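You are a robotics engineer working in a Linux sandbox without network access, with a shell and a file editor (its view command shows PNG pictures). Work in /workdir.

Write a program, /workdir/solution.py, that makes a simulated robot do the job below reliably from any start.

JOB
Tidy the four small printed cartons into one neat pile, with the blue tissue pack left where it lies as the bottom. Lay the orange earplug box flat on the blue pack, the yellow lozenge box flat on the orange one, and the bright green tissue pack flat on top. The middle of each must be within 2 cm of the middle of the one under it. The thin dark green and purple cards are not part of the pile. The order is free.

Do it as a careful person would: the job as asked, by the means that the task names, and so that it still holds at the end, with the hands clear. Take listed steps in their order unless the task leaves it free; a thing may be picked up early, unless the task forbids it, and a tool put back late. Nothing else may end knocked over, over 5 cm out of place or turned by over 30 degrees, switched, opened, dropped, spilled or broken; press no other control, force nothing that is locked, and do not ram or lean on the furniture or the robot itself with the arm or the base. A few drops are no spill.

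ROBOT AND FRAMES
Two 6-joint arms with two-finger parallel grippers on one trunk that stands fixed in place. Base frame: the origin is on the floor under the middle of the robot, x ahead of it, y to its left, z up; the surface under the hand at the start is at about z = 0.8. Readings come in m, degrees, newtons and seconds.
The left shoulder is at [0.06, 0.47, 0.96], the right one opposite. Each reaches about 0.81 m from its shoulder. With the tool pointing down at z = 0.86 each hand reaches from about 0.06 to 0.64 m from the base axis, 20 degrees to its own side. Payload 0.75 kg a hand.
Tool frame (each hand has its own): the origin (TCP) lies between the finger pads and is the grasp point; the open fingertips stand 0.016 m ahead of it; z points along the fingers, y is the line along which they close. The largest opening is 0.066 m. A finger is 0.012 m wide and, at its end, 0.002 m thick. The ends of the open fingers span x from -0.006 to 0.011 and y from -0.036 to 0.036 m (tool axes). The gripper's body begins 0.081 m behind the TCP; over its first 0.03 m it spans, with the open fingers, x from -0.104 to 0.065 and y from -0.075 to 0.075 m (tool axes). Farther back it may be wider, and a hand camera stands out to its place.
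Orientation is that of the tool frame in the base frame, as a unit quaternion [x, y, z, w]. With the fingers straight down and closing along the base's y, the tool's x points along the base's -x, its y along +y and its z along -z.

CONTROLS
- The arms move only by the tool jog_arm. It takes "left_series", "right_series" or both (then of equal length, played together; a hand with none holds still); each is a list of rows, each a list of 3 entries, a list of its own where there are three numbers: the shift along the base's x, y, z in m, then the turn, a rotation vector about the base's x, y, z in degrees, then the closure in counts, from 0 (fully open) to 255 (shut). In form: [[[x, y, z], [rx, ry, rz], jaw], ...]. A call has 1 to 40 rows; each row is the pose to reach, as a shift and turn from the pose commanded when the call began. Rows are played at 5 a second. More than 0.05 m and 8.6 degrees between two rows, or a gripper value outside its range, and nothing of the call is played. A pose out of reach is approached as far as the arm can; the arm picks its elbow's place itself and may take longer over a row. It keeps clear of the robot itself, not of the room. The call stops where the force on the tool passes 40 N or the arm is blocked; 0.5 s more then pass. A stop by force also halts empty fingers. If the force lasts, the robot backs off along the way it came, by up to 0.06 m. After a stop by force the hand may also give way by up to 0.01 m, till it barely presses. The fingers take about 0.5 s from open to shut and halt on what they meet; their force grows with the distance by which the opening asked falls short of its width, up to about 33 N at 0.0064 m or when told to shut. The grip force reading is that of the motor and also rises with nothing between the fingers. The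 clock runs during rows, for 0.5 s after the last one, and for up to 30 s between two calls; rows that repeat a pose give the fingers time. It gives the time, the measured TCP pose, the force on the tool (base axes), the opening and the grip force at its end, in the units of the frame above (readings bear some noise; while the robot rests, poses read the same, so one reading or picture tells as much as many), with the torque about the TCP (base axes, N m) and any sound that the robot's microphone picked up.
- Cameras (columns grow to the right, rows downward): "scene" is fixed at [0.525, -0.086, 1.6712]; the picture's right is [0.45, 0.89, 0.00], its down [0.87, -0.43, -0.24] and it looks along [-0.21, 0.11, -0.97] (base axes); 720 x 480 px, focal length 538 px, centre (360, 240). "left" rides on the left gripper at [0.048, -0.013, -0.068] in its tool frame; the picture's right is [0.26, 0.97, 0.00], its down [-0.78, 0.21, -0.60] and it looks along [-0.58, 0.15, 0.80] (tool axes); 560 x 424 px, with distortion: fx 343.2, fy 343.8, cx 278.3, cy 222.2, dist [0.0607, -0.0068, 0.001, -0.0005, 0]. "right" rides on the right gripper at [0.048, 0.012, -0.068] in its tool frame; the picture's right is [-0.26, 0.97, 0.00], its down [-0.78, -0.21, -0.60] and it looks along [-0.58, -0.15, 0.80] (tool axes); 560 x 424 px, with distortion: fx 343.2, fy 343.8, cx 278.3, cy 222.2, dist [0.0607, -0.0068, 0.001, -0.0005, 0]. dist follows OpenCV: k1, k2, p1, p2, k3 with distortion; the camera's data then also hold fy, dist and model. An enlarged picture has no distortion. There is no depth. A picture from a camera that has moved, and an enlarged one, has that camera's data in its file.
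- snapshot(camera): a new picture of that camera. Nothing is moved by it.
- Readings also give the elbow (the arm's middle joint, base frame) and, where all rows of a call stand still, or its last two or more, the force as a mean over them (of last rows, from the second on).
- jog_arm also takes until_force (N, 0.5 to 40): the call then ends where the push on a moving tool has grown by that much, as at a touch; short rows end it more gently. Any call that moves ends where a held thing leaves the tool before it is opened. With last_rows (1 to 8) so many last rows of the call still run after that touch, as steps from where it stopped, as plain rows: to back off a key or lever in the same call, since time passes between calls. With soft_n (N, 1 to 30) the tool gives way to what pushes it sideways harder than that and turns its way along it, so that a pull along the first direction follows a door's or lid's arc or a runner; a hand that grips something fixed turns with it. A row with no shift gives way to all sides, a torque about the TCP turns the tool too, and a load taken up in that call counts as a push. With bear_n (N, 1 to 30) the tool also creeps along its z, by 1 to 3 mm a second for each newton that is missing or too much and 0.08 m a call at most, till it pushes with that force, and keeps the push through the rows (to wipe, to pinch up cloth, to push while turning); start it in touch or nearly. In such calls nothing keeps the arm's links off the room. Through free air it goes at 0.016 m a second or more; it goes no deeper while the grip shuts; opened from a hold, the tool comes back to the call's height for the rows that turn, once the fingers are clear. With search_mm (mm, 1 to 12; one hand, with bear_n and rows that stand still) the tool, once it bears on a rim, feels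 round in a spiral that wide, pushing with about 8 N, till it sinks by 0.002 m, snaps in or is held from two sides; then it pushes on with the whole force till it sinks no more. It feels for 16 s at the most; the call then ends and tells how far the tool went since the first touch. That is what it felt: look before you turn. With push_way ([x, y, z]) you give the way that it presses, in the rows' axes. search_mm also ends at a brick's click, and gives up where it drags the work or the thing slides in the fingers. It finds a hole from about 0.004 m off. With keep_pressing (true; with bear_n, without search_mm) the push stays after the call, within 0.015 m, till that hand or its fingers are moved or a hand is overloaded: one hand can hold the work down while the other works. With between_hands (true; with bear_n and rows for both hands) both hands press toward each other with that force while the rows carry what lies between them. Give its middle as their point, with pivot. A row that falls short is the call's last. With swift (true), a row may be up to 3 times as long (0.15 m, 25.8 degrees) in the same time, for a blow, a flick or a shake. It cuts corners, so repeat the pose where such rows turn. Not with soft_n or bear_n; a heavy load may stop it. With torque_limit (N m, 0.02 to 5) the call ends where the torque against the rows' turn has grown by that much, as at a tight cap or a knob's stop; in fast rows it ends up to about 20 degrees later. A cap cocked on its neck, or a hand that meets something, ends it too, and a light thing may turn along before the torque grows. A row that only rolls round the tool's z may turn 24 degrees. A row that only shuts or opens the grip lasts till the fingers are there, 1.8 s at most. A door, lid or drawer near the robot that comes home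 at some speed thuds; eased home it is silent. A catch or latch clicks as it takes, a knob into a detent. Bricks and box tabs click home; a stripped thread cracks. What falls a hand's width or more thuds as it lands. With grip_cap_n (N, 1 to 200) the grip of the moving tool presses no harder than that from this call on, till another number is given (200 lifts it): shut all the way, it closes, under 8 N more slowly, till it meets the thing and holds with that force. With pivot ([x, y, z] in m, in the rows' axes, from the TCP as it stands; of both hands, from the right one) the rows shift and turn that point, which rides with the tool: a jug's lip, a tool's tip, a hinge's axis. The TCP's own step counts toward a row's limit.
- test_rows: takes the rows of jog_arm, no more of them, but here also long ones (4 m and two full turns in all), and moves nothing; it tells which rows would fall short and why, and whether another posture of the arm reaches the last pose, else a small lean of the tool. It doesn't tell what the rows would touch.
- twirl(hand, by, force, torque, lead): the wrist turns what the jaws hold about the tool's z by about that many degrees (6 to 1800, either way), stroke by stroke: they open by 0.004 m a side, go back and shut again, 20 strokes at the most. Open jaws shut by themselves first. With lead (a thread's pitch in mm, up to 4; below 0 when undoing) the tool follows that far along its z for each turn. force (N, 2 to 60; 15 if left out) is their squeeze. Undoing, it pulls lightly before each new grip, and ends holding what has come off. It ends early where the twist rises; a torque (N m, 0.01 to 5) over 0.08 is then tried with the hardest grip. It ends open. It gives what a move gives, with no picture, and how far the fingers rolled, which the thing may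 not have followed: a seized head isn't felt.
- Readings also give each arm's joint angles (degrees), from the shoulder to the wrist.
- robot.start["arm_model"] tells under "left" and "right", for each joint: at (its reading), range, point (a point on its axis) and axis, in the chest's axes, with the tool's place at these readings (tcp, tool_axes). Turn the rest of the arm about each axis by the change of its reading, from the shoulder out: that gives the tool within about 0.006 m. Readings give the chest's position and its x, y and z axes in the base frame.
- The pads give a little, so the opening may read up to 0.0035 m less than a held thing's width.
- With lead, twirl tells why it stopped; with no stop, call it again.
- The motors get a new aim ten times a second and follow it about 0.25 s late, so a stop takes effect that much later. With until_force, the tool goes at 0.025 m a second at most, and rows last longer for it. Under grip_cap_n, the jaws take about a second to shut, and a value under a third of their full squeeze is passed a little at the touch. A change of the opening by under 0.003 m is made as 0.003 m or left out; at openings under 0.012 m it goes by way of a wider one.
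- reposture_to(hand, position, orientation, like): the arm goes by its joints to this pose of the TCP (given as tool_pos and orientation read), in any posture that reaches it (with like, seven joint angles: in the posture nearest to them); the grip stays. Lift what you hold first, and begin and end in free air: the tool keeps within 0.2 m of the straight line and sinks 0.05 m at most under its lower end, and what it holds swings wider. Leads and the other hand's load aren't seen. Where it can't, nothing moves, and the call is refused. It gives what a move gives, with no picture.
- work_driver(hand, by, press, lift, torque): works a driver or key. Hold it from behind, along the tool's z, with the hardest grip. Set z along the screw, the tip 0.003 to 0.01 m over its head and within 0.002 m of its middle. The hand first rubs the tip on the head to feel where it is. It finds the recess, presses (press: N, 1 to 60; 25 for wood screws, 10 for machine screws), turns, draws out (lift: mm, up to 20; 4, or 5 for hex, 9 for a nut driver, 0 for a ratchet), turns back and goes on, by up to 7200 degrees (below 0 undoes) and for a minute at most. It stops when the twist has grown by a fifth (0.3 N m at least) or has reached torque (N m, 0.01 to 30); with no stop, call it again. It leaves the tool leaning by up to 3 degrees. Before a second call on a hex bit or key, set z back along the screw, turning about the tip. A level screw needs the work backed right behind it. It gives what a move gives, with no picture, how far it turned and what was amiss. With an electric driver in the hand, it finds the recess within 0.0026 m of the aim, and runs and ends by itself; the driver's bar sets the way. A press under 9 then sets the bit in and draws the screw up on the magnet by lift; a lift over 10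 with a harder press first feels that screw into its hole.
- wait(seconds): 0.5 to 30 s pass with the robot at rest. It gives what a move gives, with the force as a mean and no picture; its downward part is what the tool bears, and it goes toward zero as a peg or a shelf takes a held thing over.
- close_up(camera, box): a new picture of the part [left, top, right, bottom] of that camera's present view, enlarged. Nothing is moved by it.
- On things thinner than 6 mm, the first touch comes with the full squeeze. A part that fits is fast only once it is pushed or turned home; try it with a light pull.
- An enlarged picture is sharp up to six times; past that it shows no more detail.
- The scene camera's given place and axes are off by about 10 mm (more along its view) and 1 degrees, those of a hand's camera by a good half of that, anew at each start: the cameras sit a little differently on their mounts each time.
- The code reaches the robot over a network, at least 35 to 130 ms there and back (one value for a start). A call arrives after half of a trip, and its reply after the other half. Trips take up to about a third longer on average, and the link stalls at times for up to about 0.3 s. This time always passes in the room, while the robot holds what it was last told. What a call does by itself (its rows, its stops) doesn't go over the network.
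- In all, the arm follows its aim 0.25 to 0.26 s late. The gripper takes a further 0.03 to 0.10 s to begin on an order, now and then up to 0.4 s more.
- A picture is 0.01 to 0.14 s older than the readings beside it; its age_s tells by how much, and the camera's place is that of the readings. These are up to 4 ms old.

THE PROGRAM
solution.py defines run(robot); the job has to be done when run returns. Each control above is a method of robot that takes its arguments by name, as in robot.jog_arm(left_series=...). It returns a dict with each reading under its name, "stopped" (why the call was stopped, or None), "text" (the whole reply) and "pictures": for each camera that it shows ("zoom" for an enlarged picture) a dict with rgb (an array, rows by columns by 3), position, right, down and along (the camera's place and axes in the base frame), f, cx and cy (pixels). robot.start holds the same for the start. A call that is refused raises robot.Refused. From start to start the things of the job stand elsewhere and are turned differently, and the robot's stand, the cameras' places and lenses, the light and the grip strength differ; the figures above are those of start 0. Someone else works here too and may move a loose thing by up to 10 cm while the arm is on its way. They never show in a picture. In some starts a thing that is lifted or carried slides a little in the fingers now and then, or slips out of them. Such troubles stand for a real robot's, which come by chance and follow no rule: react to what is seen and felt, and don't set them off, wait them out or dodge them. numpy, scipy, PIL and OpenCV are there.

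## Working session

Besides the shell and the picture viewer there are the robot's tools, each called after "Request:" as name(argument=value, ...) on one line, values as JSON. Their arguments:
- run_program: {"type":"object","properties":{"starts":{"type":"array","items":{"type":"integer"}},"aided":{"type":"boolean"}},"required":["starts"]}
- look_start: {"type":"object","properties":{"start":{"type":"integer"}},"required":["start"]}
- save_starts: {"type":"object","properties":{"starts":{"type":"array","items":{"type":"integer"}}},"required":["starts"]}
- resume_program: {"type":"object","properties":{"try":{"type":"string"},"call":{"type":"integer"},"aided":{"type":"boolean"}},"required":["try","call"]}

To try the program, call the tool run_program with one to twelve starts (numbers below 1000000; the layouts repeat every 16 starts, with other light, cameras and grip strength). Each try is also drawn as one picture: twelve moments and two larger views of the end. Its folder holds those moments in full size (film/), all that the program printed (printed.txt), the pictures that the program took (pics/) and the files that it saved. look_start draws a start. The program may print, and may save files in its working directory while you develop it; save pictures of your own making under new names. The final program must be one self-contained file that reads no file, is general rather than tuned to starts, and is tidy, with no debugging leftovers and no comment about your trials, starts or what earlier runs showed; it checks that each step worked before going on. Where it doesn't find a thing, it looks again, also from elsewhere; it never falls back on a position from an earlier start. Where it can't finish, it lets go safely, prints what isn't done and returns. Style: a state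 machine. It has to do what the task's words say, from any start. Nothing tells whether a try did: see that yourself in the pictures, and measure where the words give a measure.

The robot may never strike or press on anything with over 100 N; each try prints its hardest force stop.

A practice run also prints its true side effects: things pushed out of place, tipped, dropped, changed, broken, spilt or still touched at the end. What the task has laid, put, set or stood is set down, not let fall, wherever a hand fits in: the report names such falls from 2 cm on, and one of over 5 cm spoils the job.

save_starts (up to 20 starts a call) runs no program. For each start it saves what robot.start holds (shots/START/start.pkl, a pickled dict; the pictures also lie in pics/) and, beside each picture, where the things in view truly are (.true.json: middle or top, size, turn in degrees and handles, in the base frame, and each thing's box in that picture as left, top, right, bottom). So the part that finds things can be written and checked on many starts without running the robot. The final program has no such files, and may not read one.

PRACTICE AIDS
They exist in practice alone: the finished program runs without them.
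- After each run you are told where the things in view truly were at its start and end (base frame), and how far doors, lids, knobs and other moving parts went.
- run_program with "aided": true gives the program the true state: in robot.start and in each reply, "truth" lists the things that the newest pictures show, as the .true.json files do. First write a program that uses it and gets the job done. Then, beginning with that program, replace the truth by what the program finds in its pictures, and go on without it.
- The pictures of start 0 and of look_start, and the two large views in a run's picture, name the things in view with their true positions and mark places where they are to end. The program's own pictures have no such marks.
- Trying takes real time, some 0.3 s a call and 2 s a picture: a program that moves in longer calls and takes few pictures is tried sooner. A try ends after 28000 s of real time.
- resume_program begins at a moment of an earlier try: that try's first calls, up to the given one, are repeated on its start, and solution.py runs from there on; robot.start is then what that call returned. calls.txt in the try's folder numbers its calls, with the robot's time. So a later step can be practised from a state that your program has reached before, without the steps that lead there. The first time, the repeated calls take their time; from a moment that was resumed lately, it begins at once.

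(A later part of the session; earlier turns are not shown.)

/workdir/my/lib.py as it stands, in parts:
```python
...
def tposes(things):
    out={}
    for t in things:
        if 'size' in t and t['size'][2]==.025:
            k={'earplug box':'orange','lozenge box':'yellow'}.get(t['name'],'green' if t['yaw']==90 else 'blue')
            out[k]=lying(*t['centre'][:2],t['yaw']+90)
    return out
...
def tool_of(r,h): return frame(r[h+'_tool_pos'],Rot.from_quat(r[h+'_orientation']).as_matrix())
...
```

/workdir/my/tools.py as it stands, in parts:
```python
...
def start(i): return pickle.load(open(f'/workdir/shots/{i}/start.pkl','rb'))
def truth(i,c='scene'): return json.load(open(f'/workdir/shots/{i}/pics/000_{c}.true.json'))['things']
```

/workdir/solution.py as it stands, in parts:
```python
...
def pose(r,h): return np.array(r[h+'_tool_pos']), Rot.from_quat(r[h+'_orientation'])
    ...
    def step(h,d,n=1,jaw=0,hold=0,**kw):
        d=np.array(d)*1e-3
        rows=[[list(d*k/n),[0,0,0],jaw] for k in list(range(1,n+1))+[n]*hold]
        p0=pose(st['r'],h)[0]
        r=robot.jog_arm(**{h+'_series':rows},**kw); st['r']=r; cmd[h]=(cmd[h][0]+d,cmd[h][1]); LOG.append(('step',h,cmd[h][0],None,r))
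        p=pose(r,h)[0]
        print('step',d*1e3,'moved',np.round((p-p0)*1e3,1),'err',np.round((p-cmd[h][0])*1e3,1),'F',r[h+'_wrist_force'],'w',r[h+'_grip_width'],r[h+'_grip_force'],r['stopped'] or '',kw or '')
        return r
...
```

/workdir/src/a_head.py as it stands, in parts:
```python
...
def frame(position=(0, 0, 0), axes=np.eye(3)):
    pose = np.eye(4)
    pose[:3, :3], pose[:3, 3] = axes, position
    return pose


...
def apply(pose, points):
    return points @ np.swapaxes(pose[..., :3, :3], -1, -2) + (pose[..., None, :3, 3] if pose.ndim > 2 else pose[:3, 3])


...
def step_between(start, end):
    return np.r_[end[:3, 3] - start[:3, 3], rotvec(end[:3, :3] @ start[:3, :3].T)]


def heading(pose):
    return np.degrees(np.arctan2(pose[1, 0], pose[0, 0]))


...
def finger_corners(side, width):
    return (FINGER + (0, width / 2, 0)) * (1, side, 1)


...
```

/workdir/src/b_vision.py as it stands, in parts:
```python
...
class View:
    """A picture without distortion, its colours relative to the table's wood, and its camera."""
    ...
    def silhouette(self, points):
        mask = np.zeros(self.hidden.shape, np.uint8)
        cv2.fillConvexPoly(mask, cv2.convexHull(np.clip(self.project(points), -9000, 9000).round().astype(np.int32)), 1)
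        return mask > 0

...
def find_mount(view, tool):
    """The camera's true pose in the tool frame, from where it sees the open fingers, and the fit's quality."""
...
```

```bash
cd /workdir; cat src/b_vision.py
```

```text
# ---------------------------------------------------------------- pictures

WOOD_CHROMA = np.array([0.246, 0.387])  # log red over green, log yellow over blue
HUES = {"orange": (60, 13), "yellow": (88, 13), "green": (160, 35), "blue": (-118, 24)}  # middle, half width


class View:
    """A picture without distortion, its colours relative to the table's wood, and its camera."""

    def __init__(self, picture):
        self.f, self.centre = picture["f"], np.array([picture["cx"], picture["cy"]], float)
        self.pose = frame(picture["position"], np.column_stack([picture[k] for k in ("right", "down", "along")]))
        rgb = picture["rgb"].astype(np.float32)
        self.hidden = np.zeros(rgb.shape[:2], bool)
        if "dist" in picture:
            ideal = np.array([[self.f, 0, self.centre[0]], [0, self.f, self.centre[1]], [0, 0, 1]])
            real = ideal.copy()
            real[1, 1] = picture["fy"]
            maps = cv2.initUndistortRectifyMap(real, np.array(picture["dist"], float), None, ideal,
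                                               rgb.shape[1::-1], cv2.CV_32FC1)
            self.hidden = cv2.remap(np.ones(rgb.shape[:2], np.float32), *maps, cv2.INTER_LINEAR) < 0.99
            rgb = cv2.remap(rgb, *maps, cv2.INTER_LINEAR, borderMode=cv2.BORDER_REPLICATE)
        self.rgb = rgb
        red, green, blue = cv2.split(np.log(cv2.GaussianBlur(rgb, (0, 0), 0.8) + 15))
        light, a, b = (red + green + blue) / 3, red - green, (red + green) / 2 - blue
        wood = (abs(a - WOOD_CHROMA[0]) < 0.1) & (abs(b - WOOD_CHROMA[1]) < 0.13)
        if wood.mean() > 0.05:
            a = a - np.clip(np.median(a[wood]) - WOOD_CHROMA[0], -0.06, 0.06)
            b = b - np.clip(np.median(b[wood]) - WOOD_CHROMA[1], -0.07, 0.07)
            self.light = light - np.percentile(light[wood], 70)
        else:
            self.light = light - np.median(light)
        self.features = np.dstack([0.6 * light, a, b]).astype(np.float32)
        self.chroma, self.hue = np.hypot(a, b), np.degrees(np.arctan2(b, a))

    @property
    def eye(self):
        return self.pose[:3, 3]

    def project(self, points):
        local = (points - self.eye) @ self.pose[:3, :3]
        return local[..., :2] / np.maximum(local[..., 2:], 0.003) * self.f + self.centre

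    def on_level(self, pixels, height):
        """Where the rays through these pixels meet a level plane."""
        rays = np.c_[(pixels - self.centre) / self.f, np.ones(len(pixels))] @ self.pose[:3, :3].T
        return self.eye + rays * ((height - self.eye[2]) / np.minimum(rays[:, 2], -1e-3))[:, None]

    def silhouette(self, points):
        mask = np.zeros(self.hidden.shape, np.uint8)
        cv2.fillConvexPoly(mask, cv2.convexHull(np.clip(self.project(points), -9000, 9000).round().astype(np.int32)), 1)
        return mask > 0

    def hue_near(self, middle, reach):
        return ramp(abs((self.hue - middle + 180) % 360 - 180), reach + 4, reach - 4)

    def colour(self, name):
        """How surely each pixel has this carton's colour, from 0 to 1."""
        if name == "orange":
            strength = ramp(self.chroma + 0.7 * np.clip(self.light, 0, 0.45), 0.62, 0.74)
        else:
            strength = ramp(self.chroma, *{"yellow": (0.22, 0.38), "green": (0.08, 0.2), "blue": (0.14, 0.28)}[name])
        return strength * self.hue_near(*HUES[name])

    def likeness(self, name):
        """1 for the carton's colour, 0 for white print and -1 for everything else."""
        own = self.colour(name)
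        white = ramp(self.light, 0.25, 0.45) * ramp(self.chroma, 0.4, 0.25)
        return own - (1 - own) * (1 - white)

    def grey(self):
        """The pixels with the dull, dark colour of the robot."""
        return (self.chroma < 0.16) & (self.light < -0.25)


class OutlineFit:
    """Lays a solid's outline on the edges of a picture, helped by a map of the solid's colour."""

    UNSEEN = 0.45  # the support granted to a piece of outline that is out of sight

    def __init__(self, view, likeness, hidden, outline):
        self.view, self.outline = view, outline
        self.layers = np.dstack([view.features, likeness]).astype(np.float32)
        self.layers[hidden] = np.nan

    def _read(self, pixels):
        flat = pixels.reshape(len(pixels), -1, 2).astype(np.float32)
        values = cv2.remap(self.layers, flat[..., 0], flat[..., 1], cv2.INTER_LINEAR,
                           borderMode=cv2.BORDER_CONSTANT, borderValue=(np.nan,) * 4)
        return values.reshape(pixels.shape[:-1] + (4,))

    def _support(self, pixels, normals, rim, gap):
        """How much the picture looks like the solid's edge at these pixels; NaN where it can't be seen."""
        change = self._read(pixels - gap * normals) - self._read(pixels + gap * normals)
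        contrast = np.linalg.norm(change[..., :3], axis=-1)
        tint = self._read(pixels - (gap + 1) * normals)[..., 3] - self._read(pixels + (gap + 1) * normals)[..., 3]
        return contrast / (contrast + 0.25) + 0.2 * rim * tint

    def _trace(self, poses, points, inward):
        """The pixels of the outline's points, and its outward normals there."""
        pixels = self.view.project(apply(poses, points[:, 0]))
        along = self.view.project(apply(poses, points[:, 1])) - pixels
        normals = along[..., ::-1] * (1, -1) / (np.linalg.norm(along, axis=-1, keepdims=True) + 1e-9)
        outward = pixels - self.view.project(apply(poses, inward))
        return pixels, normals * np.sign((normals * outward).sum(-1, keepdims=True))

    def rate(self, pose, steps, gap):
        """The mean support of the outline for each of these nudges of the pose."""
        points, inward, rim = self.outline(self.view, pose)
        support = self._support(*self._trace(nudged(pose, steps), points, inward), rim, gap)
        weight = np.where(rim, 1.0, 0.4)
        return np.nan_to_num(support, nan=self.UNSEEN) @ weight / weight.sum()

    def refine(self, pose, prior, spread, reach):
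        """Draws the outline onto the edges within reach (pixels), holding the pose near the prior."""
        probes = np.diag([1e-4] * 3 + [0.1] * 3)
        for window in np.r_[np.geomspace(reach, 1.5, 7), 1.5, 1.5]:
            points, inward, rim = self.outline(self.view, pose)
            pixels, normals = self._trace(pose, points, inward)
            offsets = np.linspace(-2.5, 2.5, 21)[:, None] * window
            support = np.mean([self._support(pixels + offsets[..., None] * normals + slide * normals[:, ::-1] * (1, -1),
                                             normals, rim, max(1.2, 0.3 * window)) for slide in (-2, 0, 2)], axis=0)
            seen = ~np.isnan(support[7:14]).any(0)
            support = np.nan_to_num(support)
            belief = np.exp(12 * support - 0.5 * (offsets / window) ** 2)
            belief /= belief.sum(0)
            found = (belief * offsets).sum(0)
            variance = (belief * (offsets - found) ** 2).sum(0) + 0.3
            weight = seen * ramp((belief * support).sum(0), 0.15, 0.6) / (variance + found ** 2 / 2) * np.where(rim, 1.0, 0.4)
            moved = self.view.project(apply(nudged(pose, probes), points[:, 0])) - pixels
            slopes = (moved * normals).sum(-1).T / probes.diagonal() * spread
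            normal = slopes.T @ (slopes * weight[:, None]) + 4 * np.eye(6)
            pull = slopes.T @ (weight * found) + 4 * step_between(pose, prior) / spread
            pose = nudged(pose, np.linalg.solve(normal, pull) * spread)
        return pose

    def quality(self, pose):
        """The mean support of the outline where it is seen, and the share of it that is seen."""
        points, inward, rim = self.outline(self.view, pose)
        support = self._support(*self._trace(pose, points, inward), rim, 1.5)[rim]
        seen = ~np.isnan(support)
        return (support[seen].mean() if seen.any() else 0.0), seen.mean()

    def search(self, prior, spread, gap, tries=4):
        """The best fits from many nudges of the prior, as (rating, pose)."""
        random = np.random.default_rng(0)
        steps = np.vstack([np.zeros(6), random.normal(size=(1500, 6)) * spread * (1, 1, 1, 0.6, 0.6, 1)])
        steps = steps[np.argsort(-self.rate(prior, steps, gap))[:40]]
        for scale in (0.35, 0.15):
            steps = np.vstack([steps, np.repeat(steps, 20, axis=0) + random.normal(size=(800, 6)) * spread * scale])
            rating = self.rate(prior, steps, gap * (0.4 + scale)).reshape(-1)
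            families = np.c_[rating[:40], rating[40:].reshape(40, 20)]
            best = families.argmax(1)
            pick = np.where(best == 0, np.arange(40), 40 + 20 * np.arange(40) + best - 1)
            steps = steps[pick[np.argsort(-families.max(1))]]
        fits = [self.refine(nudged(prior, step), prior, spread, gap * 0.7) for step in steps[:tries]]
        return max(((self.rate(fit, np.zeros((1, 6)), 1.5)[0]
                     - 0.004 * ((step_between(prior, fit) / spread) ** 2).sum(), fit) for fit in fits),
                   key=lambda entry: entry[0])


def edge_points(start, end, count):
    """Points along an edge, each with a second one just beyond it."""
    shares = (np.arange(count) + 0.7) / (count + 0.4)
    return start + np.stack([shares, shares + 0.01], axis=1)[..., None] * (end - start)


def carton_outline(view, pose):
    """Points on the edges of a carton that face the camera, a point inside, and which are on its rim."""
    eye = (view.eye - pose[:3, 3]) @ pose[:3, :3]
    points, rim = [], []
    for axis in range(3):
        across = [k for k in range(3) if k != axis]
        for corner in SIGNS[SIGNS[:, axis] < 0]:
            facing = sum(corner[k] * eye[k] > HALF[k] for k in across)
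            if facing:
                count = (14, 10, 4)[axis]
                points.append(edge_points(corner * HALF, corner * HALF + 2 * HALF * np.eye(3)[axis], count))
                rim += [facing == 1] * count
    return np.vstack(points), np.zeros((1, 3)), np.array(rim)


def fingers_outline(view, pose):
    """The same for the open fingers, given about the camera's place in the tool frame."""
    points, inward = [], []
    for side in (-1, 1):
        corners = finger_corners(side, OPENING) - view.eye
        hull = cv2.convexHull(view.project(apply(pose, corners)).astype(np.float32), returnPoints=False)[:, 0]
        for first, second in zip(hull, np.roll(hull, -1)):
            first, second = sorted((first, second))
            if second >= 4 > first:
                points.append(edge_points(corners[first], corners[first] + 0.6 * (corners[second] - corners[first]), 12))
            elif second < 4 and (second - first) != 2:
                points.append(edge_points(corners[first], corners[second], 6))
        inward += [corners.mean(0)] * (sum(map(len, points)) - len(inward))
    return np.vstack(points), np.array(inward), np.ones(len(inward), bool)


def find_mount(view, tool):
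    """The camera's true pose in the tool frame, from where it sees the open fingers, and the fit's quality."""
    view.pose = np.linalg.inv(tool) @ view.pose
    dark = ramp(view.chroma, 0.3, 0.15) * ramp(view.light, 0.1, -0.25)
    fit = OutlineFit(view, 2 * dark - 1, view.hidden, fingers_outline)
    nominal = frame(view.eye)
    _, pose = fit.search(nominal, np.array([0.006, 0.005, 0.007, 0.6, 0.6, 0.6]), 10)
    return nominal @ np.linalg.inv(pose) @ view.pose, fit.quality(pose)
```

```bash
cd /workdir; cat src/c_find.py src/d_room.py
```

```text
# ---------------------------------------------------------------- finding things

RESTS = (np.eye(3), turn("x", 90), turn("y", 90))  # flat, on a long side, on an end


@dataclass
class Sighting:
    pose: np.ndarray
    support: float  # how well the outline lies on edges
    seen: float  # the share of the outline that is in sight
    fill: float  # how well the carton's colour fills the outline
    cover: float  # the share of that colour nearby that lies within the outline

    @property
    def merit(self):
        return self.support * min(1.0, 0.6 + self.seen / 2) + 0.4 * self.fill + 0.6 * self.cover

    @property
    def sound(self):
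        return self.support > 0.6 and self.seen > 0.4 and self.fill > 0.25 and self.cover > 0.8


def corners(pose, grow=0.0):
    return apply(pose, SIGNS * (HALF + grow))


def height_of(pose):
    """How far the carton's middle lies above its lowest corner."""
    return abs(pose[2, :3]) @ HALF


class CartonFit(OutlineFit):
    def __init__(self, view, name, covered=()):
        """covered lists the corners of solids that stand between the camera and the carton."""
        self.likeness, self.own = view.likeness(name), view.colour(name) > 0.5
        self.hidden = view.hidden | (cv2.morphologyEx(view.grey().astype(np.uint8), cv2.MORPH_OPEN, np.ones((7, 7))) > 0)
        for solid in covered:
            self.hidden |= cv2.dilate(view.silhouette(solid).astype(np.uint8), np.ones((5, 5))) > 0
        super().__init__(view, self.likeness, self.hidden, carton_outline)

    def judge(self, pose):
        inside = self.view.silhouette(corners(pose)) & ~self.hidden
        within = (self.view.silhouette(corners(pose, 0.002)) & self.own & ~self.hidden).sum()
        nearby = (self.view.silhouette(corners(pose, 0.015)) & self.own & ~self.hidden).sum()
        fill = self.likeness[inside].mean() if inside.any() else -1.0
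        return Sighting(pose, *self.quality(pose), fill, within / max(nearby, 1))

    def pixels_per_metre(self, pose):
        return self.view.f / np.linalg.norm(pose[:3, 3] - self.view.eye)

    def near(self, prior, spread):
        """The carton's pose where it is known to within spread (three shifts, three turns)."""
        spread = np.array(spread, float)
        gap = np.clip(0.003 * self.pixels_per_metre(prior), 2, 10)
        return self.judge(self.search(prior, spread, gap)[1])

    def patches(self, height):
        """The places, at this height, of the carton-sized patches of its colour, the largest first."""
        mask = cv2.morphologyEx((self.own & ~self.hidden).astype(np.uint8), cv2.MORPH_CLOSE, np.ones((5, 5)))
        mask = cv2.morphologyEx(mask, cv2.MORPH_OPEN, np.ones((3, 3)))
        _, _, stats, middles = cv2.connectedComponentsWithStats(mask)
        places = self.view.on_level(middles[1:], height)
        areas = stats[1:, cv2.CC_STAT_AREA] * (np.linalg.norm(places - self.view.eye, axis=1) / self.view.f) ** 2
        return [places[k] for k in np.argsort(-areas) if 0.0003 < areas[k] < 0.009]

    def resting(self, place, floor, rest):
        """The best pose near a place for a carton that rests in this way on a floor of this height."""
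        span = np.arange(-0.024, 0.025, 0.004)
        steps = np.array([(x, y, 0, 0, 0, 0) for x in span for y in span])
        middle = floor + height_of(frame(axes=rest))
        place = self.view.on_level(self.view.project(place)[None], middle + 0.005)[0]
        gap = max(2.0, 0.0035 * self.pixels_per_metre(frame(place)))
        starts = []
        for yaw in range(0, 180, 10):
            pose = frame((*place[:2], middle), turn("z", yaw) @ rest)
            rating = self.rate(pose, steps, gap)
            starts.append((rating.max(), nudged(pose, steps[rating.argmax()])))
        starts.sort(key=lambda entry: -entry[0])
        spread = np.array([0.02, 0.02, 0.002, 0.1, 0.1, 20])
        return max((self.judge(self.refine(pose, pose, spread, gap)) for _, pose in starts[:3]), key=lambda s: s.merit)


# ---------------------------------------------------------------- the room

GAME_HEIGHT, DESK_HEIGHT, CLUTTER_HEIGHT = 0.43, 0.09, 0.028  # the arcade game, its key desk, the calculator
GAME_DEPTH, DESK_DEPTH = 0.27, 0.37  # how far their fronts stand from the wall


def box(low, high, pose=np.eye(4)):
    """An obstacle as its pose and half sizes."""
    low, high = np.array(low, float), np.array(high, float)
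    return pose @ frame((low + high) / 2), (high - low) / 2


def overhead(view, layer, x, y, height):
    """A picture layer as it lies on a level plane; NaN where the camera doesn't see."""
    pixels = view.project(np.stack([x, y, np.full_like(x, height)], axis=-1)).astype(np.float32)
    return cv2.remap(layer.astype(np.float32), pixels[..., 0], pixels[..., 1], cv2.INTER_LINEAR,
                     borderMode=cv2.BORDER_CONSTANT, borderValue=np.nan)


def find_table(view):
    """A frame on the table's back edge, x toward the wall, and the table's depth."""
    wood = np.minimum(view.chroma, 0.4) * view.hue_near(57, 20)
    depth, across = np.meshgrid(np.arange(0.1, 0.85, 0.002), np.arange(-0.25, 0.4, 0.005))
    kernel = np.r_[-np.ones(6), 0, np.ones(6)] / 6
    edges = []
    for yaw in np.arange(-6, 6.1, 0.5):
        layer = overhead(view, wood, depth - across * np.tan(np.radians(yaw)), across, TABLE)
        drop = np.nan_to_num(cv2.filter2D(layer, -1, -kernel[None])).mean(0)
        back = np.argmax(drop * (depth[0] > 0.45))
        front = np.argmin(drop * (depth[0] < depth[0, back] - 0.25))
        edges.append((drop[back], yaw, depth[0, back], depth[0, front]))
    _, yaw, back, front = max(edges)
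    return frame((back, 0, TABLE), turn("z", yaw)), back - front


def find_game(view, edge, cartons):
    """The y, in the edge's frame, of the arcade game's inner side; None if the game isn't in sight."""
    gold, navy = view.hue_near(80, 9) * (view.chroma > 0.7), view.hue_near(-99, 14) * (view.chroma > 0.25)
    mask = (gold > 0.5) | (navy > 0.5)
    for pose in cartons:
        mask &= ~view.silhouette(corners(pose, 0.005))
    mask = cv2.morphologyEx(mask.astype(np.uint8), cv2.MORPH_OPEN, np.ones((4, 4)))
    _, labels, stats, _ = cv2.connectedComponentsWithStats(mask)
    rows, columns = np.nonzero(mask & (stats[labels, cv2.CC_STAT_AREA] > 150))
    pixels = np.c_[columns, rows].astype(float)
    foot, top = (apply(np.linalg.inv(edge), view.on_level(pixels, TABLE + rise)) for rise in (0, GAME_HEIGHT))
    side = np.minimum(foot[:, 1], top[:, 1])[(foot[:, 0] < -0.03) & (foot[:, 1] < -0.1)]
    return np.sort(side)[-15] if len(side) > 150 else None


def find_calculator(view, edge, depth, cartons):
    """The calculator as an obstacle: a large pale thing on the table, full of dark print."""
    cell = 0.003
    x, y = np.meshgrid(np.arange(0.012 - depth, -0.02, cell), np.arange(-0.3, 0.7, cell))
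    places = apply(edge, np.stack([x, y, 0 * x], axis=-1))
    pale = (view.chroma < 0.3) & (view.light > 0.1) & ((view.hue > 68) | (view.chroma < 0.08))
    for pose in cartons:
        pale &= ~view.silhouette(corners(pose, 0.004))
    pale, light = (overhead(view, layer, places[..., 0], places[..., 1], TABLE + 0.022) for layer in (pale, view.light))
    mask = cv2.morphologyEx((pale > 0.5).astype(np.uint8), cv2.MORPH_CLOSE, np.ones((3, 3)))
    outlines = cv2.findContours(cv2.morphologyEx(mask, cv2.MORPH_OPEN, np.ones((2, 2))),
                                cv2.RETR_EXTERNAL, cv2.CHAIN_APPROX_SIMPLE)[0]
    found = []
    for hull in map(cv2.convexHull, outlines):
        inside = cv2.fillConvexPoly(np.zeros_like(mask), hull, 1) > 0
        if inside.sum() * cell ** 2 > 0.003 and (light[inside] < 0).mean() > 0.05:
            middle, size, yaw = cv2.minAreaRect(hull)
            pose = edge @ frame((x[0, 0] + middle[0] * cell, y[0, 0] + middle[1] * cell, 0), turn("z", yaw))
            half = np.array(size) * cell / 2 + 0.002
            found.append(box((*-half, 0), (*half, CLUTTER_HEIGHT), pose))
    return found


class Room:
    """The table, the wall behind it and the things on it that are no part of the job."""

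    def __init__(self, view, cartons):
        self.edge, self.depth = find_table(view)
        self.tall = [box((0.004, -2, -1), (1, 2, 2), self.edge)]
        self.low = find_calculator(view, self.edge, self.depth, cartons)
        side = find_game(view, self.edge, cartons)
        if side is not None:
            self.tall += [box((-GAME_DEPTH, side - 0.3, 0), (0, side, GAME_HEIGHT), self.edge),
                          box((-DESK_DEPTH, side - 0.3, 0), (0, side, DESK_HEIGHT), self.edge)]

    def within(self, place, margin):
        x = apply(np.linalg.inv(self.edge), place)[..., 0]
        return (x > margin - self.depth) & (x < -margin)
```

```bash
cd /workdir; cat my/tools.py my/lib.py my/kin.py my/t_fric.py; cat solution.py
```

```text
import pickle, numpy as np, cv2, glob, json
from PIL import Image
from scipy.spatial.transform import Rotation as Rot
np.set_printoptions(precision=4,suppress=True,linewidth=160)
def grid(ims,cols,path,scale=1.0):
    ims=[cv2.resize(i,None,fx=scale,fy=scale,interpolation=cv2.INTER_AREA) if scale!=1 else i for i in ims]
    h=max(i.shape[0] for i in ims); w=max(i.shape[1] for i in ims)
    rows=-(-len(ims)//cols); out=np.zeros((rows*h,cols*w,3),np.uint8)
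    for k,i in enumerate(ims): out[k//cols*h:k//cols*h+i.shape[0],k%cols*w:k%cols*w+i.shape[1]]=i
    Image.fromarray(out).save(path)
def gam(a,g=0.5): return (255*(a/255.)**g).astype(np.uint8)
def proj(p,X):
    X=np.atleast_2d(X)-p['position']; z=X@p['along']; x=X@p['right']/z; y=X@p['down']/z
    if 'dist' in p:
        k1,k2,p1,p2,k3=p['dist']; r=x*x+y*y; g=1+k1*r+k2*r*r
        x,y=x*g+2*p1*x*y+p2*(r+2*x*x), y*g+p1*(r+2*y*y)+2*p2*x*y
    return np.c_[p['f']*x+p['cx'],p.get('fy',p['f'])*y+p['cy']]
def ray(p,uv):
    K=np.array([[p['f'],0,p['cx']],[0,p.get('fy',p['f']),p['cy']],[0,0,1.]])
    xy=cv2.undistortPoints(np.array(uv,float).reshape(-1,1,2),K,np.array(p.get('dist',np.zeros(5)),float)).reshape(-1,2)
    return xy[:,:1]*p['right']+xy[:,1:]*p['down']+p['along']
def onplane(p,uv,ax,v):
    d=ray(p,uv); return p['position']+d*((v-p['position'][ax])/d[:,ax])[:,None]
def start(i): return pickle.load(open(f'/workdir/shots/{i}/start.pkl','rb'))
def truth(i,c='scene'): return json.load(open(f'/workdir/shots/{i}/pics/000_{c}.true.json'))['things']
import sys,glob; sys.path.insert(0,'/workdir/my')
from tools import *
for _f in sorted(glob.glob('/workdir/src/[a-z]_*.py')): exec(compile(open(_f).read(),_f,'exec'))
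def tposes(things):
    out={}
    for t in things:
        if 'size' in t and t['size'][2]==.025:
            k={'earplug box':'orange','lozenge box':'yellow'}.get(t['name'],'green' if t['yaw']==90 else 'blue')
            out[k]=lying(*t['centre'][:2],t['yaw']+90)
    return out
def draw(im,v,pose,col=(255,0,255)):
    pts,_,rim=carton_outline(v,pose)
    for p in v.project(apply(pose,pts[:,0])):
        if abs(p).max()<5000: cv2.circle(im,tuple(np.round(p*16).astype(int)),16,col,-1,cv2.LINE_AA,4)
def tool_of(r,h): return frame(r[h+'_tool_pos'],Rot.from_quat(r[h+'_orientation']).as_matrix())
MM=np.array([1e3,1e3,1e3,1,1,1])
import numpy as np
from scipy.spatial.transform import Rotation as Rot
def fk(model, q, chest=np.array([0,0,0.96])):
    R=np.eye(3); t=np.zeros(3); pts=[]
    for at,p,a,qi in zip(model['at'],model['point'],model['axis'],q):
        p=np.array(p);a=np.array(a)
        pts.append(R@p+t+chest)
        if not a.any(): continue
        Rj=Rot.from_rotvec(a/np.linalg.norm(a)*np.radians(qi-at)).as_matrix()
        t=t+R@(p-Rj@p); R=R@Rj
    return R@np.array(model['tcp'])+t+chest, R@np.array(model['tool_axes']).T, np.array(pts)
from lib import *
def ik(pose,side):
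    S=np.array([.06,.47*side,.96]); W=pose[:3,3]-.2*pose[:3,2]-S
    az=np.arctan2(W[1],W[0]); r=np.hypot(W[0],W[1]); d=np.hypot(r,W[2]); u=np.hypot(.06,.3); f=.3
    up=np.arctan2(r,W[2])-np.arccos((u*u+d*d-f*f)/(2*u*d)); bend=np.pi-np.arccos((u*u+f*f-d*d)/(2*u*f))
    Rr=Rot.from_euler('ZY',[az,up+bend]).as_matrix().T@pose[:3,:3]; a,b,c=Rot.from_matrix(Rr).as_euler('ZYZ')
    o=np.arctan2(.06,.3)
    return np.degrees([az*-side,up-o,bend+o,a*-side,b,c*-side])
for run in('006_start6','002_start0'):
    L=pickle.load(open(f'/workdir/runs/{run}/log.pkl','rb')); last={}
    for k,(tag,c,p,R,r) in enumerate(L):
        if p is None: continue
        side=1 if c=='left' else -1
        if R is not None: last[c]=Rot.from_quat(R).as_matrix()
        qm=np.delete(r[c+'_joint angles'],2); qc=ik(frame(np.array(p)+[0,0,.0045],last[c]),side)
        if run[2]=='2' or (k%2==0 or 32<k<37) and k<55: print(k,c[0],np.round(qm,1),'e',np.round(qm-qc,2), np.round(abs(ik(tool_of(r,c),side)-qm).max(),2))
import pickle
import numpy as np
from scipy.spatial.transform import Rotation as Rot
LOG=[]
def pose(r,h): return np.array(r[h+'_tool_pos']), Rot.from_quat(r[h+'_orientation'])
def tool(yaw,pitch,flip=False):
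    R=Rot.from_euler('z',yaw,degrees=True)*Rot.from_euler('y',-pitch,degrees=True)*Rot.from_quat([0,1,0,0])
    return R*Rot.from_euler('z',180,degrees=True) if flip else R
def run(robot):
    st={'r':robot.start}
    cmd={h:pose(robot.start,h) for h in('left','right')}
    def go(h,p,R,jaw=0,tag=''):
        p0,R0=cmd[h]; d=np.array(p)-p0; w=(R*R0.inv()).as_rotvec(degrees=True)
        n=int(max(1,np.ceil(np.linalg.norm(d)/0.03),np.ceil(np.linalg.norm(w)/7)))
        rows=[[list(d*k/n),list(w*k/n),jaw] for k in range(1,n+1)]
        r=robot.jog_arm(**{h+'_series':rows}); cmd[h]=(np.array(p),R); st['r']=r
        pm,Rm=pose(r,h)
        if 0: print(tag,h,'t',r['t'],'err',np.round((pm-p)*1000,1),np.round((Rm*R.inv()).as_rotvec(degrees=True),1),'F',r[h+'_wrist_force'],r['stopped'],list(r.get('pictures',{})))
        LOG.append((tag,h,p,R.as_quat(),r)); return r
    def snap(c,tag=''):
        r=robot.snapshot(camera=c); LOG.append((tag,c,None,None,r)); return r
    def step(h,d,n=1,jaw=0,hold=0,**kw):
        d=np.array(d)*1e-3
        rows=[[list(d*k/n),[0,0,0],jaw] for k in list(range(1,n+1))+[n]*hold]
        p0=pose(st['r'],h)[0]
        r=robot.jog_arm(**{h+'_series':rows},**kw); st['r']=r; cmd[h]=(cmd[h][0]+d,cmd[h][1]); LOG.append(('step',h,cmd[h][0],None,r))
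        p=pose(r,h)[0]
        print('step',d*1e3,'moved',np.round((p-p0)*1e3,1),'err',np.round((p-cmd[h][0])*1e3,1),'F',r[h+'_wrist_force'],'w',r[h+'_grip_width'],r[h+'_grip_force'],r['stopped'] or '',kw or '')
        return r
    go('left',[0.20,0.25,1.05],tool(0,0),tag='parkL')
    go('right',[0.38,-0.145,0.90],tool(0,20))
    step('right',[0,0,0],3); step('right',[0,0,0],3)
    for d in [[0,-2,0]]*6+[[0,2,0]]*6+[[0,0,2]]*4+[[0,0,-2]]*4+[[-3,0,0]]*3+[[3,0,0]]*3: step('right',d)
    snap('right','hover')
    go('right',[0.398,-0.145,0.85],tool(0,20)); step('right',[0,0,0]); snap('right','hover2')
    go('right',[0.398,-0.145,0.822],tool(0,20)); step('right',[0,0,0]); snap('right','at')
    r=step('right',[0,0,0],2,jaw=255,grip_cap_n=8); print(r['text'][-300:]); step('right',[0,0,0],2,jaw=255); snap('right','shut')
    step('right',[0,0,40],4,jaw=255); snap('right','up')
    step('right',[0,0,-25],4,jaw=255)
    for k in range(12): step('right',[0,0,-2],1,jaw=255)
    snap('right','down')
    step('right',[0,0,40],4,jaw=255); step('right',[0,0,-15],4,jaw=255); snap('right','up')
    r=step('right',[0,0,-30],15,jaw=255,until_force=4); print(r['text'][-400:]); snap('right','touch')
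    step('right',[0,0,0],2,jaw=0); step('right',[0,0,40],4); snap('right','left')
    pickle.dump(LOG,open('log.pkl','wb'))
```

View /workdir/start0/pics/000_scene.png

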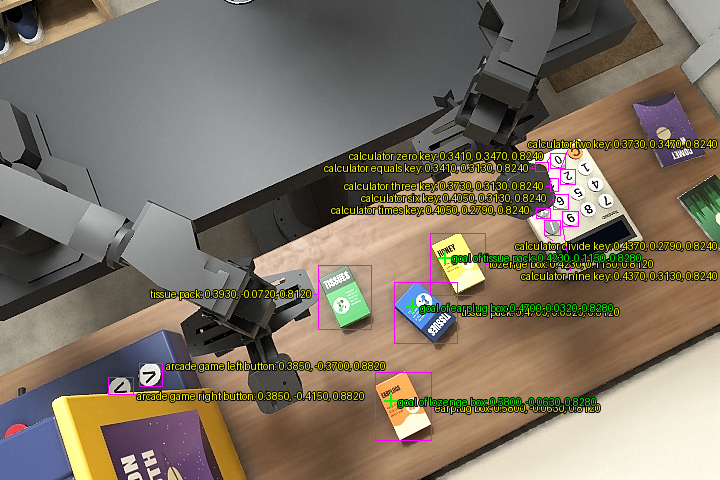

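```bash
cd /workdir/my; cat t_room.py | head -20; cat t_room2.py; python - <<'E'
from lib import *
for i in range(16):
    s=start(i); T=tposes(truth(i))
    print(i,' '.join(f"{k[0]}({v[0,3]:.3f},{v[1,3]:.3f},{heading(v)%180:.0f})" for k,v in T.items()), 'L',np.round(s['left_tool_pos'],2),'R',np.round(s['right_tool_pos'],2))
print([t for t in truth(0) if 'key' not in t['name']])
print(start(0).keys()); print(start(0)['arm_model']['right'])
E
```

```text
from lib import *
def corrected(i):
    s=start(i); v=View(s['pictures']['scene']); T=tposes(truth(i)); e=[]
    for name in T:
        fit=CartonFit(v,name); b=fit.resting(T[name][:3,3],TABLE,RESTS[0]); b=fit.resting(b.pose[:3,3],TABLE,RESTS[0]); e.append(b.pose[:3,3]-T[name][:3,3])
    v.pose=shifted(v.pose,-np.median(e,0)); return v
def rect(v,f,us,ws):
    U,W=np.meshgrid(us,ws); uv=v.project(f(U,W)).astype(np.float32); return cv2.remap(v.rgb,uv[...,0],uv[...,1],cv2.INTER_LINEAR).astype(np.uint8)
def lines(im,us,ws,step=.05):
    for k,u in enumerate(us):
        if abs(u/step-round(u/step))<1e-4: im[:,k]=im[:,k]//2+np.array([0,127,127],np.uint8); cv2.putText(im,'%.2f'%u,(k+1,12),0,.38,(0,255,255))
    for k,u in enumerate(ws):
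        if abs(u/step-round(u/step))<1e-4: im[k]=im[k]//2+np.array([0,127,127],np.uint8); cv2.putText(im,'%.2f'%u,(1,k-2),0,.38,(0,255,255))
    return im
if __name__=='__main__':
    ims=[]
    for i in(9,7,18):
        v=corrected(i); us=np.arange(.2,.7,.001); ws=np.arange(1.28,.76,-.001)
        ims.append(lines(rect(v,lambda U,W:np.dstack([U,U*0-.325,W]),us,ws),us,ws))
    for i in(12,5,10):
from lib import *
from t_room import corrected
ims=[]
for i in range(56):
    v=corrected(i); T=list(tposes(truth(i)).values())
    edge,depth=find_table(v); side=find_game(v,edge,T); c=find_calculator(v,edge,depth,T)
    print(i,'edge %.3f %+.1f d %.3f'%(edge[0,3],heading(edge),depth),'side',None if side is None else np.round(apply(edge,np.array([-.17,side,0]))[1],3),[(np.round(p[:2,3],2).tolist(),np.round(2*h[:2],2).tolist()) for p,h in c])
0 o(0.580,-0.063,0) b(0.470,0.032,21) y(0.423,0.115,0) g(0.393,-0.072,0) L [0.33 0.13 1.04] R [ 0.4  -0.19  0.98]
1 o(0.406,-0.158,0) b(0.570,0.061,32) y(0.436,0.087,0) g(0.319,-0.005,0) L [0.33 0.12 1.02] R [ 0.34 -0.11  1.03]
2 o(0.346,-0.192,0) b(0.480,-0.014,89) y(0.340,0.169,0) g(0.371,-0.109,0) L [0.27 0.1  1.06] R [ 0.41 -0.19  0.98]
3 o(0.471,-0.255,0) b(0.416,-0.005,105) y(0.316,0.143,0) g(0.301,-0.090,0) L [0.34 0.1  0.98] R [ 0.31 -0.17  1.06]
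4 o(0.325,-0.035,0) b(0.562,0.143,45) y(0.402,0.204,0) g(0.399,0.046,0) L [0.44 0.34 1.05] R [ 0.28 -0.06  1.07]
5 o(0.522,-0.207,0) b(0.485,0.058,98) y(0.620,0.118,0) g(0.386,-0.112,0) L [0.32 0.14 1.01] R [ 0.36 -0.21  1.05]
6 o(0.398,-0.145,0) b(0.390,0.000,119) y(0.464,0.121,0) g(0.265,-0.103,0) L [0.33 0.11 1.  ] R [ 0.31 -0.16  1.09]
7 o(0.452,-0.181,0) b(0.431,0.043,2) y(0.580,0.094,0) g(0.413,-0.061,0) L [0.39 0.16 0.98] R [ 0.38 -0.17  0.98]
8 o(0.570,-0.197,0) b(0.446,-0.094,65) y(0.488,0.079,0) g(0.324,-0.111,0) L [0.34 0.08 0.98] R [ 0.36 -0.22  1.07]
9 o(0.429,-0.111,0) b(0.481,0.059,120) y(0.480,0.205,0) g(0.292,0.007,0) L [0.38 0.17 0.98] R [ 0.33 -0.14  1.04]
10 o(0.415,-0.107,0) b(0.479,0.009,107) y(0.270,0.112,0) g(0.363,-0.175,0) L [0.33 0.14 1.04] R [ 0.34 -0.24  1.1 ]
11 o(0.430,0.017,0) b(0.428,0.099,13) y(0.254,0.249,0) g(0.265,0.077,0) L [0.32 0.26 1.09] R [ 0.35 -0.05  0.97]
12 o(0.565,-0.073,0) b(0.563,0.030,64) y(0.579,0.157,0) g(0.422,-0.113,0) L [0.39 0.14 0.98] R [ 0.32 -0.15  1.05]
13 o(0.497,-0.192,0) b(0.493,-0.014,86) y(0.397,0.061,0) g(0.361,-0.050,0) L [0.34 0.11 0.98] R [ 0.39 -0.26  1.05]
14 o(0.290,-0.138,0) b(0.513,0.075,65) y(0.284,0.183,0) g(0.365,0.034,0) L [0.3  0.19 1.08] R [ 0.28 -0.09  1.05]
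15 o(0.544,-0.233,0) b(0.597,-0.067,148) y(0.380,0.149,0) g(0.374,-0.156,0) L [0.28 0.07 1.06] R [ 0.31 -0.27  1.12]
[{'name': 'earplug box', 'centre': [0.58, -0.063, 0.812], 'size': [0.052, 0.085, 0.025], 'yaw': 90.0, 'tilt': 0, 'foot_top_z': [0.8, 0.825], 'box': [375, 372, 431, 440]}, {'name': 'tissue pack', 'centre': [0.47, 0.032, 0.812], 'size': [0.052, 0.085, 0.025], 'yaw': -69.0, 'tilt': 0, 'foot_top_z': [0.8, 0.825], 'box': [394, 282, 457, 343]}, {'name': 'lozenge box', 'centre': [0.423, 0.115, 0.812], 'size': [0.052, 0.085, 0.025], 'yaw': 90.0, 'tilt': 0, 'foot_top_z': [0.8, 0.825], 'box': [430, 233, 485, 295]}, {'name': 'tissue pack', 'centre': [0.393, -0.072, 0.812], 'size': [0.052, 0.085, 0.025], 'yaw': 90.0, 'tilt': 0, 'foot_top_z': [0.8, 0.825], 'box': [318, 265, 371, 329]}, {'name': 'arcade game left button', 'centre': [0.385, -0.37, 0.882], 'handles': [[0.385, -0.37, 0.886]], 'moves': 'slides', 'axis': [0.0, 0.0, -1.0], 'now': -0.0, 'shut_open': [0.0, 0.003], 'box': [139, 363, 162, 386]}, {'name': 'arcade game right button', 'centre': [0.385, -0.415, 0.882], 'handles': [[0.385, -0.415, 0.886]], 'moves': 'slides', 'axis': [0.0, 0.0, -1.0], 'now': -0.0, 'shut_open': [0.0, 0.003], 'box': [108, 377, 133, 394]}]
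dict_keys(['stopped', 'text', 't', 'left_tool_pos', 'left_orientation', 'left_wrist_force', 'left_wrist_torque', 'left_grip_width', 'left_grip_force', 'left_joint angles', 'left_elbow', 'right_tool_pos', 'right_orientation', 'right_wrist_force', 'right_wrist_torque', 'right_grip_width', 'right_grip_force', 'right_joint angles', 'right_elbow', 'chest position', 'chest axes', 'pictures', 'arm_model'])
{'at': [39.54, 18.4, 0.0, 81.32, 0.12, 80.99, 39.76], 'range': [[-175.0, 175.0], [-104.0, 70.0], [0.0, 0.0], [2.0, 178.0], [-175.0, 175.0], [-105.0, 126.0], [-175.0, 175.0]], 'point': [[0.06, -0.47, -0.0481], [0.06, -0.47, 0.0], [0.06, -0.47, 0.0], [0.1766, -0.3737, 0.2659], [0.3286, -0.2482, 0.2321], [0.4046, -0.1855, 0.2152], [0.4035, -0.1861, 0.1105]], 'axis': [[0.0, 0.0, 1.0], [-0.6367, 0.7712, 0.0], [0.0, 0.0, 0.0], [-0.6367, 0.7712, 0.0], [0.7601, 0.6275, -0.1689], [-0.6364, 0.7714, 0.0021], [-0.011, -0.0063, -0.9999]], 'slides': [False, False, False, False, False, False, False], 'tcp': [0.4025, -0.1867, 0.0155], 'tool_axes': [[-0.9999, 0.0051, 0.0101], [0.005, 1.0, -0.0063], [-0.0102, -0.0063, -0.9999]]}
```

View /workdir/my/scenes1.png

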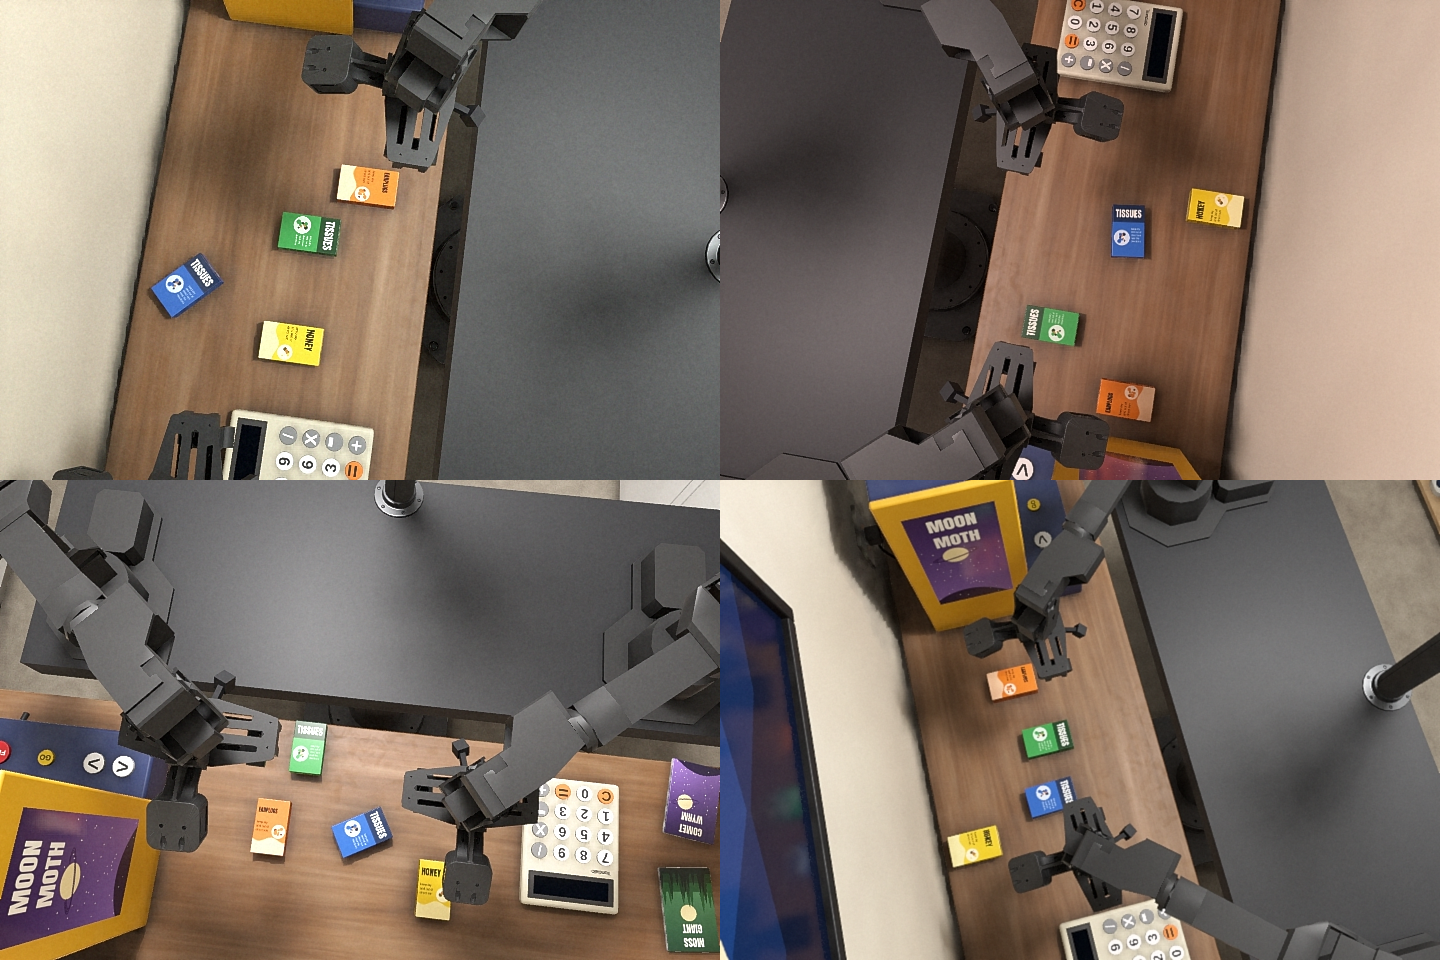

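```bash
cd /workdir; cat > src/e_arm.py <<'E'

# ---------------------------------------------------------------- the arms

DOWN = np.diag([-1.0, 1.0, -1.0])  # the tool's axes with the fingers straight down
UPPER_ARM, FOREARM, WRIST_TO_TCP = np.hypot(0.06, 0.3), 0.3, 0.2
SLACK = np.array([0.14, 0.8, 0.38, 0.08, 0.22, 0.1])  # degrees by which friction makes each joint trail its aim


class Trouble(Exception):
    """A step didn't work out; the job goes on from a fresh look."""


def tool_axes(yaw, pitch, roll=0.0):
    """The tool's axes; at a positive pitch the fingers point ahead along the yaw."""
    angles = np.stack(np.broadcast_arrays(yaw, np.negative(pitch), roll), axis=-1)
    return Rotation.from_euler("ZYX", angles, degrees=True).as_matrix() @ DOWN


def tool_angles(pose):
    return Rotation.from_matrix(pose[:3, :3] @ DOWN).as_euler("ZYX", degrees=True) * (1, -1, 1)


def frames(positions, axes):
    poses = np.tile(np.eye(4), (len(axes), 1, 1))
    poses[:, :3, :3], poses[:, :3, 3] = axes, positions
    return poses


def line(start, end, stride=0.028, laps=0):
    """Evenly spaced tool poses from start to end; laps adds whole turns to the shortest change of yaw."""
    first, change = tool_angles(start), (tool_angles(end) - tool_angles(start) + 180) % 360 - 180
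    change[0] += 360 * laps
    shift = end[:3, 3] - start[:3, 3]
    count = int(max(np.linalg.norm(shift) / stride, np.linalg.norm(change) / 6)) + 1
    shares = np.arange(1, count + 1)[:, None] / count
    return frames(start[:3, 3] + shares * shift, tool_axes(*(first + shares * change).T))


class Arm:
    """The geometry of one arm. Its joints are the waist, the leans of upper arm and forearm, and the wrist's three."""

    def __init__(self, shoulder):
        self.shoulder = shoulder

    def wrists(self, poses):
        return poses[:, :3, 3] - WRIST_TO_TCP * poses[:, :3, 2]

    def joints(self, poses):
        x, y, z = (self.wrists(poses) - self.shoulder).T
        reach = np.clip(np.sqrt(x * x + y * y + z * z), 0.05, UPPER_ARM + FOREARM - 1e-4)
        waist = np.arctan2(y, x)
        lean = np.arctan2(np.hypot(x, y), z) - np.arccos(
            (UPPER_ARM ** 2 + reach ** 2 - FOREARM ** 2) / (2 * UPPER_ARM * reach))
        bend = np.arccos((reach ** 2 - UPPER_ARM ** 2 - FOREARM ** 2) / (2 * UPPER_ARM * FOREARM))
        wrist = np.swapaxes(Rotation.from_euler("ZY", np.c_[waist, lean + bend]).as_matrix(), 1, 2) @ poses[:, :3, :3]
        return np.degrees(np.c_[waist, lean, bend, np.arctan2(wrist[:, 1, 2], wrist[:, 0, 2]),
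                                np.arccos(np.clip(wrist[:, 2, 2], -1, 1)), np.arctan2(wrist[:, 2, 1], -wrist[:, 2, 0])])

    def elbows(self, joints):
        return self.shoulder + Rotation.from_euler("ZY", joints[:, :2], degrees=True).apply(UPPER_ARM * UP)

    def poses(self, joints):
        forearm = Rotation.from_euler("ZY", np.c_[joints[:, 0], joints[:, 1] + joints[:, 2]], degrees=True)
        tool = forearm * Rotation.from_euler("ZYZ", joints[:, 3:], degrees=True)
        return frames(self.elbows(joints) + forearm.apply(FOREARM * UP) + tool.apply(WRIST_TO_TCP * UP), tool.as_matrix())


class Hand(Arm):
    """One arm with its gripper and camera."""

    def __init__(self, robot, name):
        start = robot.start
        super().__init__(np.array(start["chest position"]) + start["arm_model"][name]["point"][1])
        self.robot, self.name, self.side = robot, name, np.sign(self.shoulder[1])
        self.park = frame((0.0, 0.26 * self.side, TABLE + 0.15), tool_axes(-105 * self.side, 0))
        self.jaw = 0
        self.drag = np.zeros(6)  # the way in which each joint last moved, from -1 to 1
        self.mount, self.mount_support = None, 0.0
        self._note(start)

    def _note(self, reading):
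        self.pose = frame(reading[f"{self.name}_tool_pos"], Rotation.from_quat(reading[f"{self.name}_orientation"]).as_matrix())
        self.width = reading[f"{self.name}_grip_width"]
        self.force = np.array(reading[f"{self.name}_wrist_force"])

    def _play(self, steps, **options):
        rows = [[step[:3].tolist(), step[3:].tolist(), self.jaw] for step in steps]
        reading = self.robot.jog_arm(**{f"{self.name}_series": rows}, **options)
        self._note(reading)
        if reading["stopped"]:
            raise Trouble(f"the {self.name} arm was stopped: {reading['stopped']}")

    def follow(self, path):
        """Moves through closely spaced poses, aiming beyond them by as much as a reversing joint sticks."""
        for part in np.array_split(path, (len(path) + 35) // 36):
            joints = self.joints(np.r_[self.pose[None], part])
            before, aims = self.drag, []
            for previous, wanted in zip(joints, joints[1:]):
                self.drag = np.clip(self.drag + np.clip((wanted - previous) / 0.12, -1.4, 1.4), -1, 1)
                aims.append(wanted + (self.drag - before) * SLACK)
            self._play([step_between(self.pose, aim) for aim in self.poses(np.array(aims))])

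    def go(self, goal, stride=0.028):
        self.follow(line(self.pose, goal, stride))

    def settle(self, goal, stride=0.028, within=(0.0015, 0.0015, 0.002)):
        """Goes to a pose nearby and corrects what the soft joints leave over."""
        for _ in range(5):
            error = step_between(self.pose, goal)
            if (abs(error[:3]) < within).all() and np.linalg.norm(error[3:]) < 1.0:
                return
            self.go(goal, stride)

    def set_jaw(self, jaw, **options):
        self.jaw = jaw
        self._play(np.zeros((3, 6)), **options)

    def look(self):
        """A view from the hand's camera; the open fingers in it tell how the camera sits on its mount."""
        picture = self.robot.snapshot(camera=self.name)["pictures"][self.name]
        if self.mount is None or (self.jaw == 0 and self.mount_support < 0.88):
            mount, (support, _) = find_mount(View(picture), self.pose)
            if self.mount is None or support > self.mount_support:
                self.mount, self.mount_support = mount, support
        view = View(picture)
        view.pose = self.pose @ self.mount
        for side in (-1, 1):
            view.hidden |= view.silhouette(apply(self.pose, finger_corners(side, self.width)))
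        return view

    def draw_back(self):
        """From the starting pose straight back from the table, and on to the parking place."""
        x, y, z = self.pose[:3, 3]
        self.go(frame((min(x, 0.19), self.side * np.clip(self.side * y, 0.15, 0.24), max(z, TABLE + 0.2)), self.pose[:3, :3]))
        self.go(self.park)
E
cat > my/dev_park.py <<'E'


import pickle
def run(robot):
    LOG=[]
    hands={n:Hand(robot,n) for n in HANDS}
    for h in hands.values():
        try: h.draw_back()
        except Trouble as e: print(e)
        print(h.name,np.round(step_between(h.pose,h.park)*[1e3,1e3,1e3,1,1,1]))
    r=robot.snapshot(camera='scene')
    pickle.dump(r,open('park.pkl','wb'))
E
cat src/[a-e]_*.py my/dev_park.py > solution.py; cd my; python - <<'E'
from lib import *
for i in (0,5,15,33,50):
    s=start(i)
    for h in HANDS:
        a=Arm(np.array(s['chest position'])+s['arm_model'][h]['point'][1]); p=tool_of(s,h)[None]; q=a.joints(p)
        print(a.shoulder,q.round(1),s[h+'_joint angles'],abs(a.poses(q)-p).max().round(6))
E
```

```text
[0.06   0.4701 0.9601] [[-51.8  27.5  61.7  -0.1  91.5 -51.8]] [51.7, 16.3, 0.0, 73.0, 0.1, 91.6, 51.7] 0.0
[ 0.06   -0.4699  0.9601] [[39.6 29.6 70.1  0.  81.  39.9]] [39.5, 18.4, 0.0, 81.3, 0.1, 81.0, 39.8] 0.0
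[0.06   0.4701 0.96  ] [[-51.1  24.5  71.5  -0.1  84.8 -51.1]] [51.1, 13.3, 0.0, 82.7, 0.1, 84.8, 51.1] 0.0
[ 0.06   -0.4699  0.96  ] [[41.  20.1 69.9 -0.1 90.5 40.9]] [41.0, 9.0, 0.0, 81.1, 0.0, 90.6, 40.9] 0.0
[0.0598 0.4702 0.96  ] [[-61.1  32.6  49.8  -0.1  98.4 -61.1]] [61.1, 21.3, 0.0, 61.1, 0.1, 98.4, 61.1] 0.0
[ 0.0598 -0.4698  0.96  ] [[39.2 -5.2 86.7 -1.  82.4 38.6]] [39.2, -16.4, 0.0, 97.9, -1.0, 82.5, 38.6] 0.0
[0.06 0.47 0.96] [[-52.7  31.9  55.9   0.1  92.9 -52.6]] [52.7, 20.8, 0.0, 67.0, 0.0, 93.0, 52.5] 0.0
[ 0.06 -0.47  0.96] [[51.  23.  66.9  0.1 90.6 50.9]] [51.0, 11.8, 0.0, 78.2, 0.2, 90.6, 50.8] 0.0
[0.0599 0.47   0.9601] [[-51.4  25.4  66.4   0.   88.7 -51.4]] [51.4, 14.2, 0.0, 77.6, 0.0, 88.8, 51.3] 0.0
[ 0.0599 -0.47    0.9601] [[40.7 18.9 68.7 -0.1 93.3 40.6]] [40.7, 7.7, 0.0, 80.0, -0.1, 93.3, 40.5] 0.0
```

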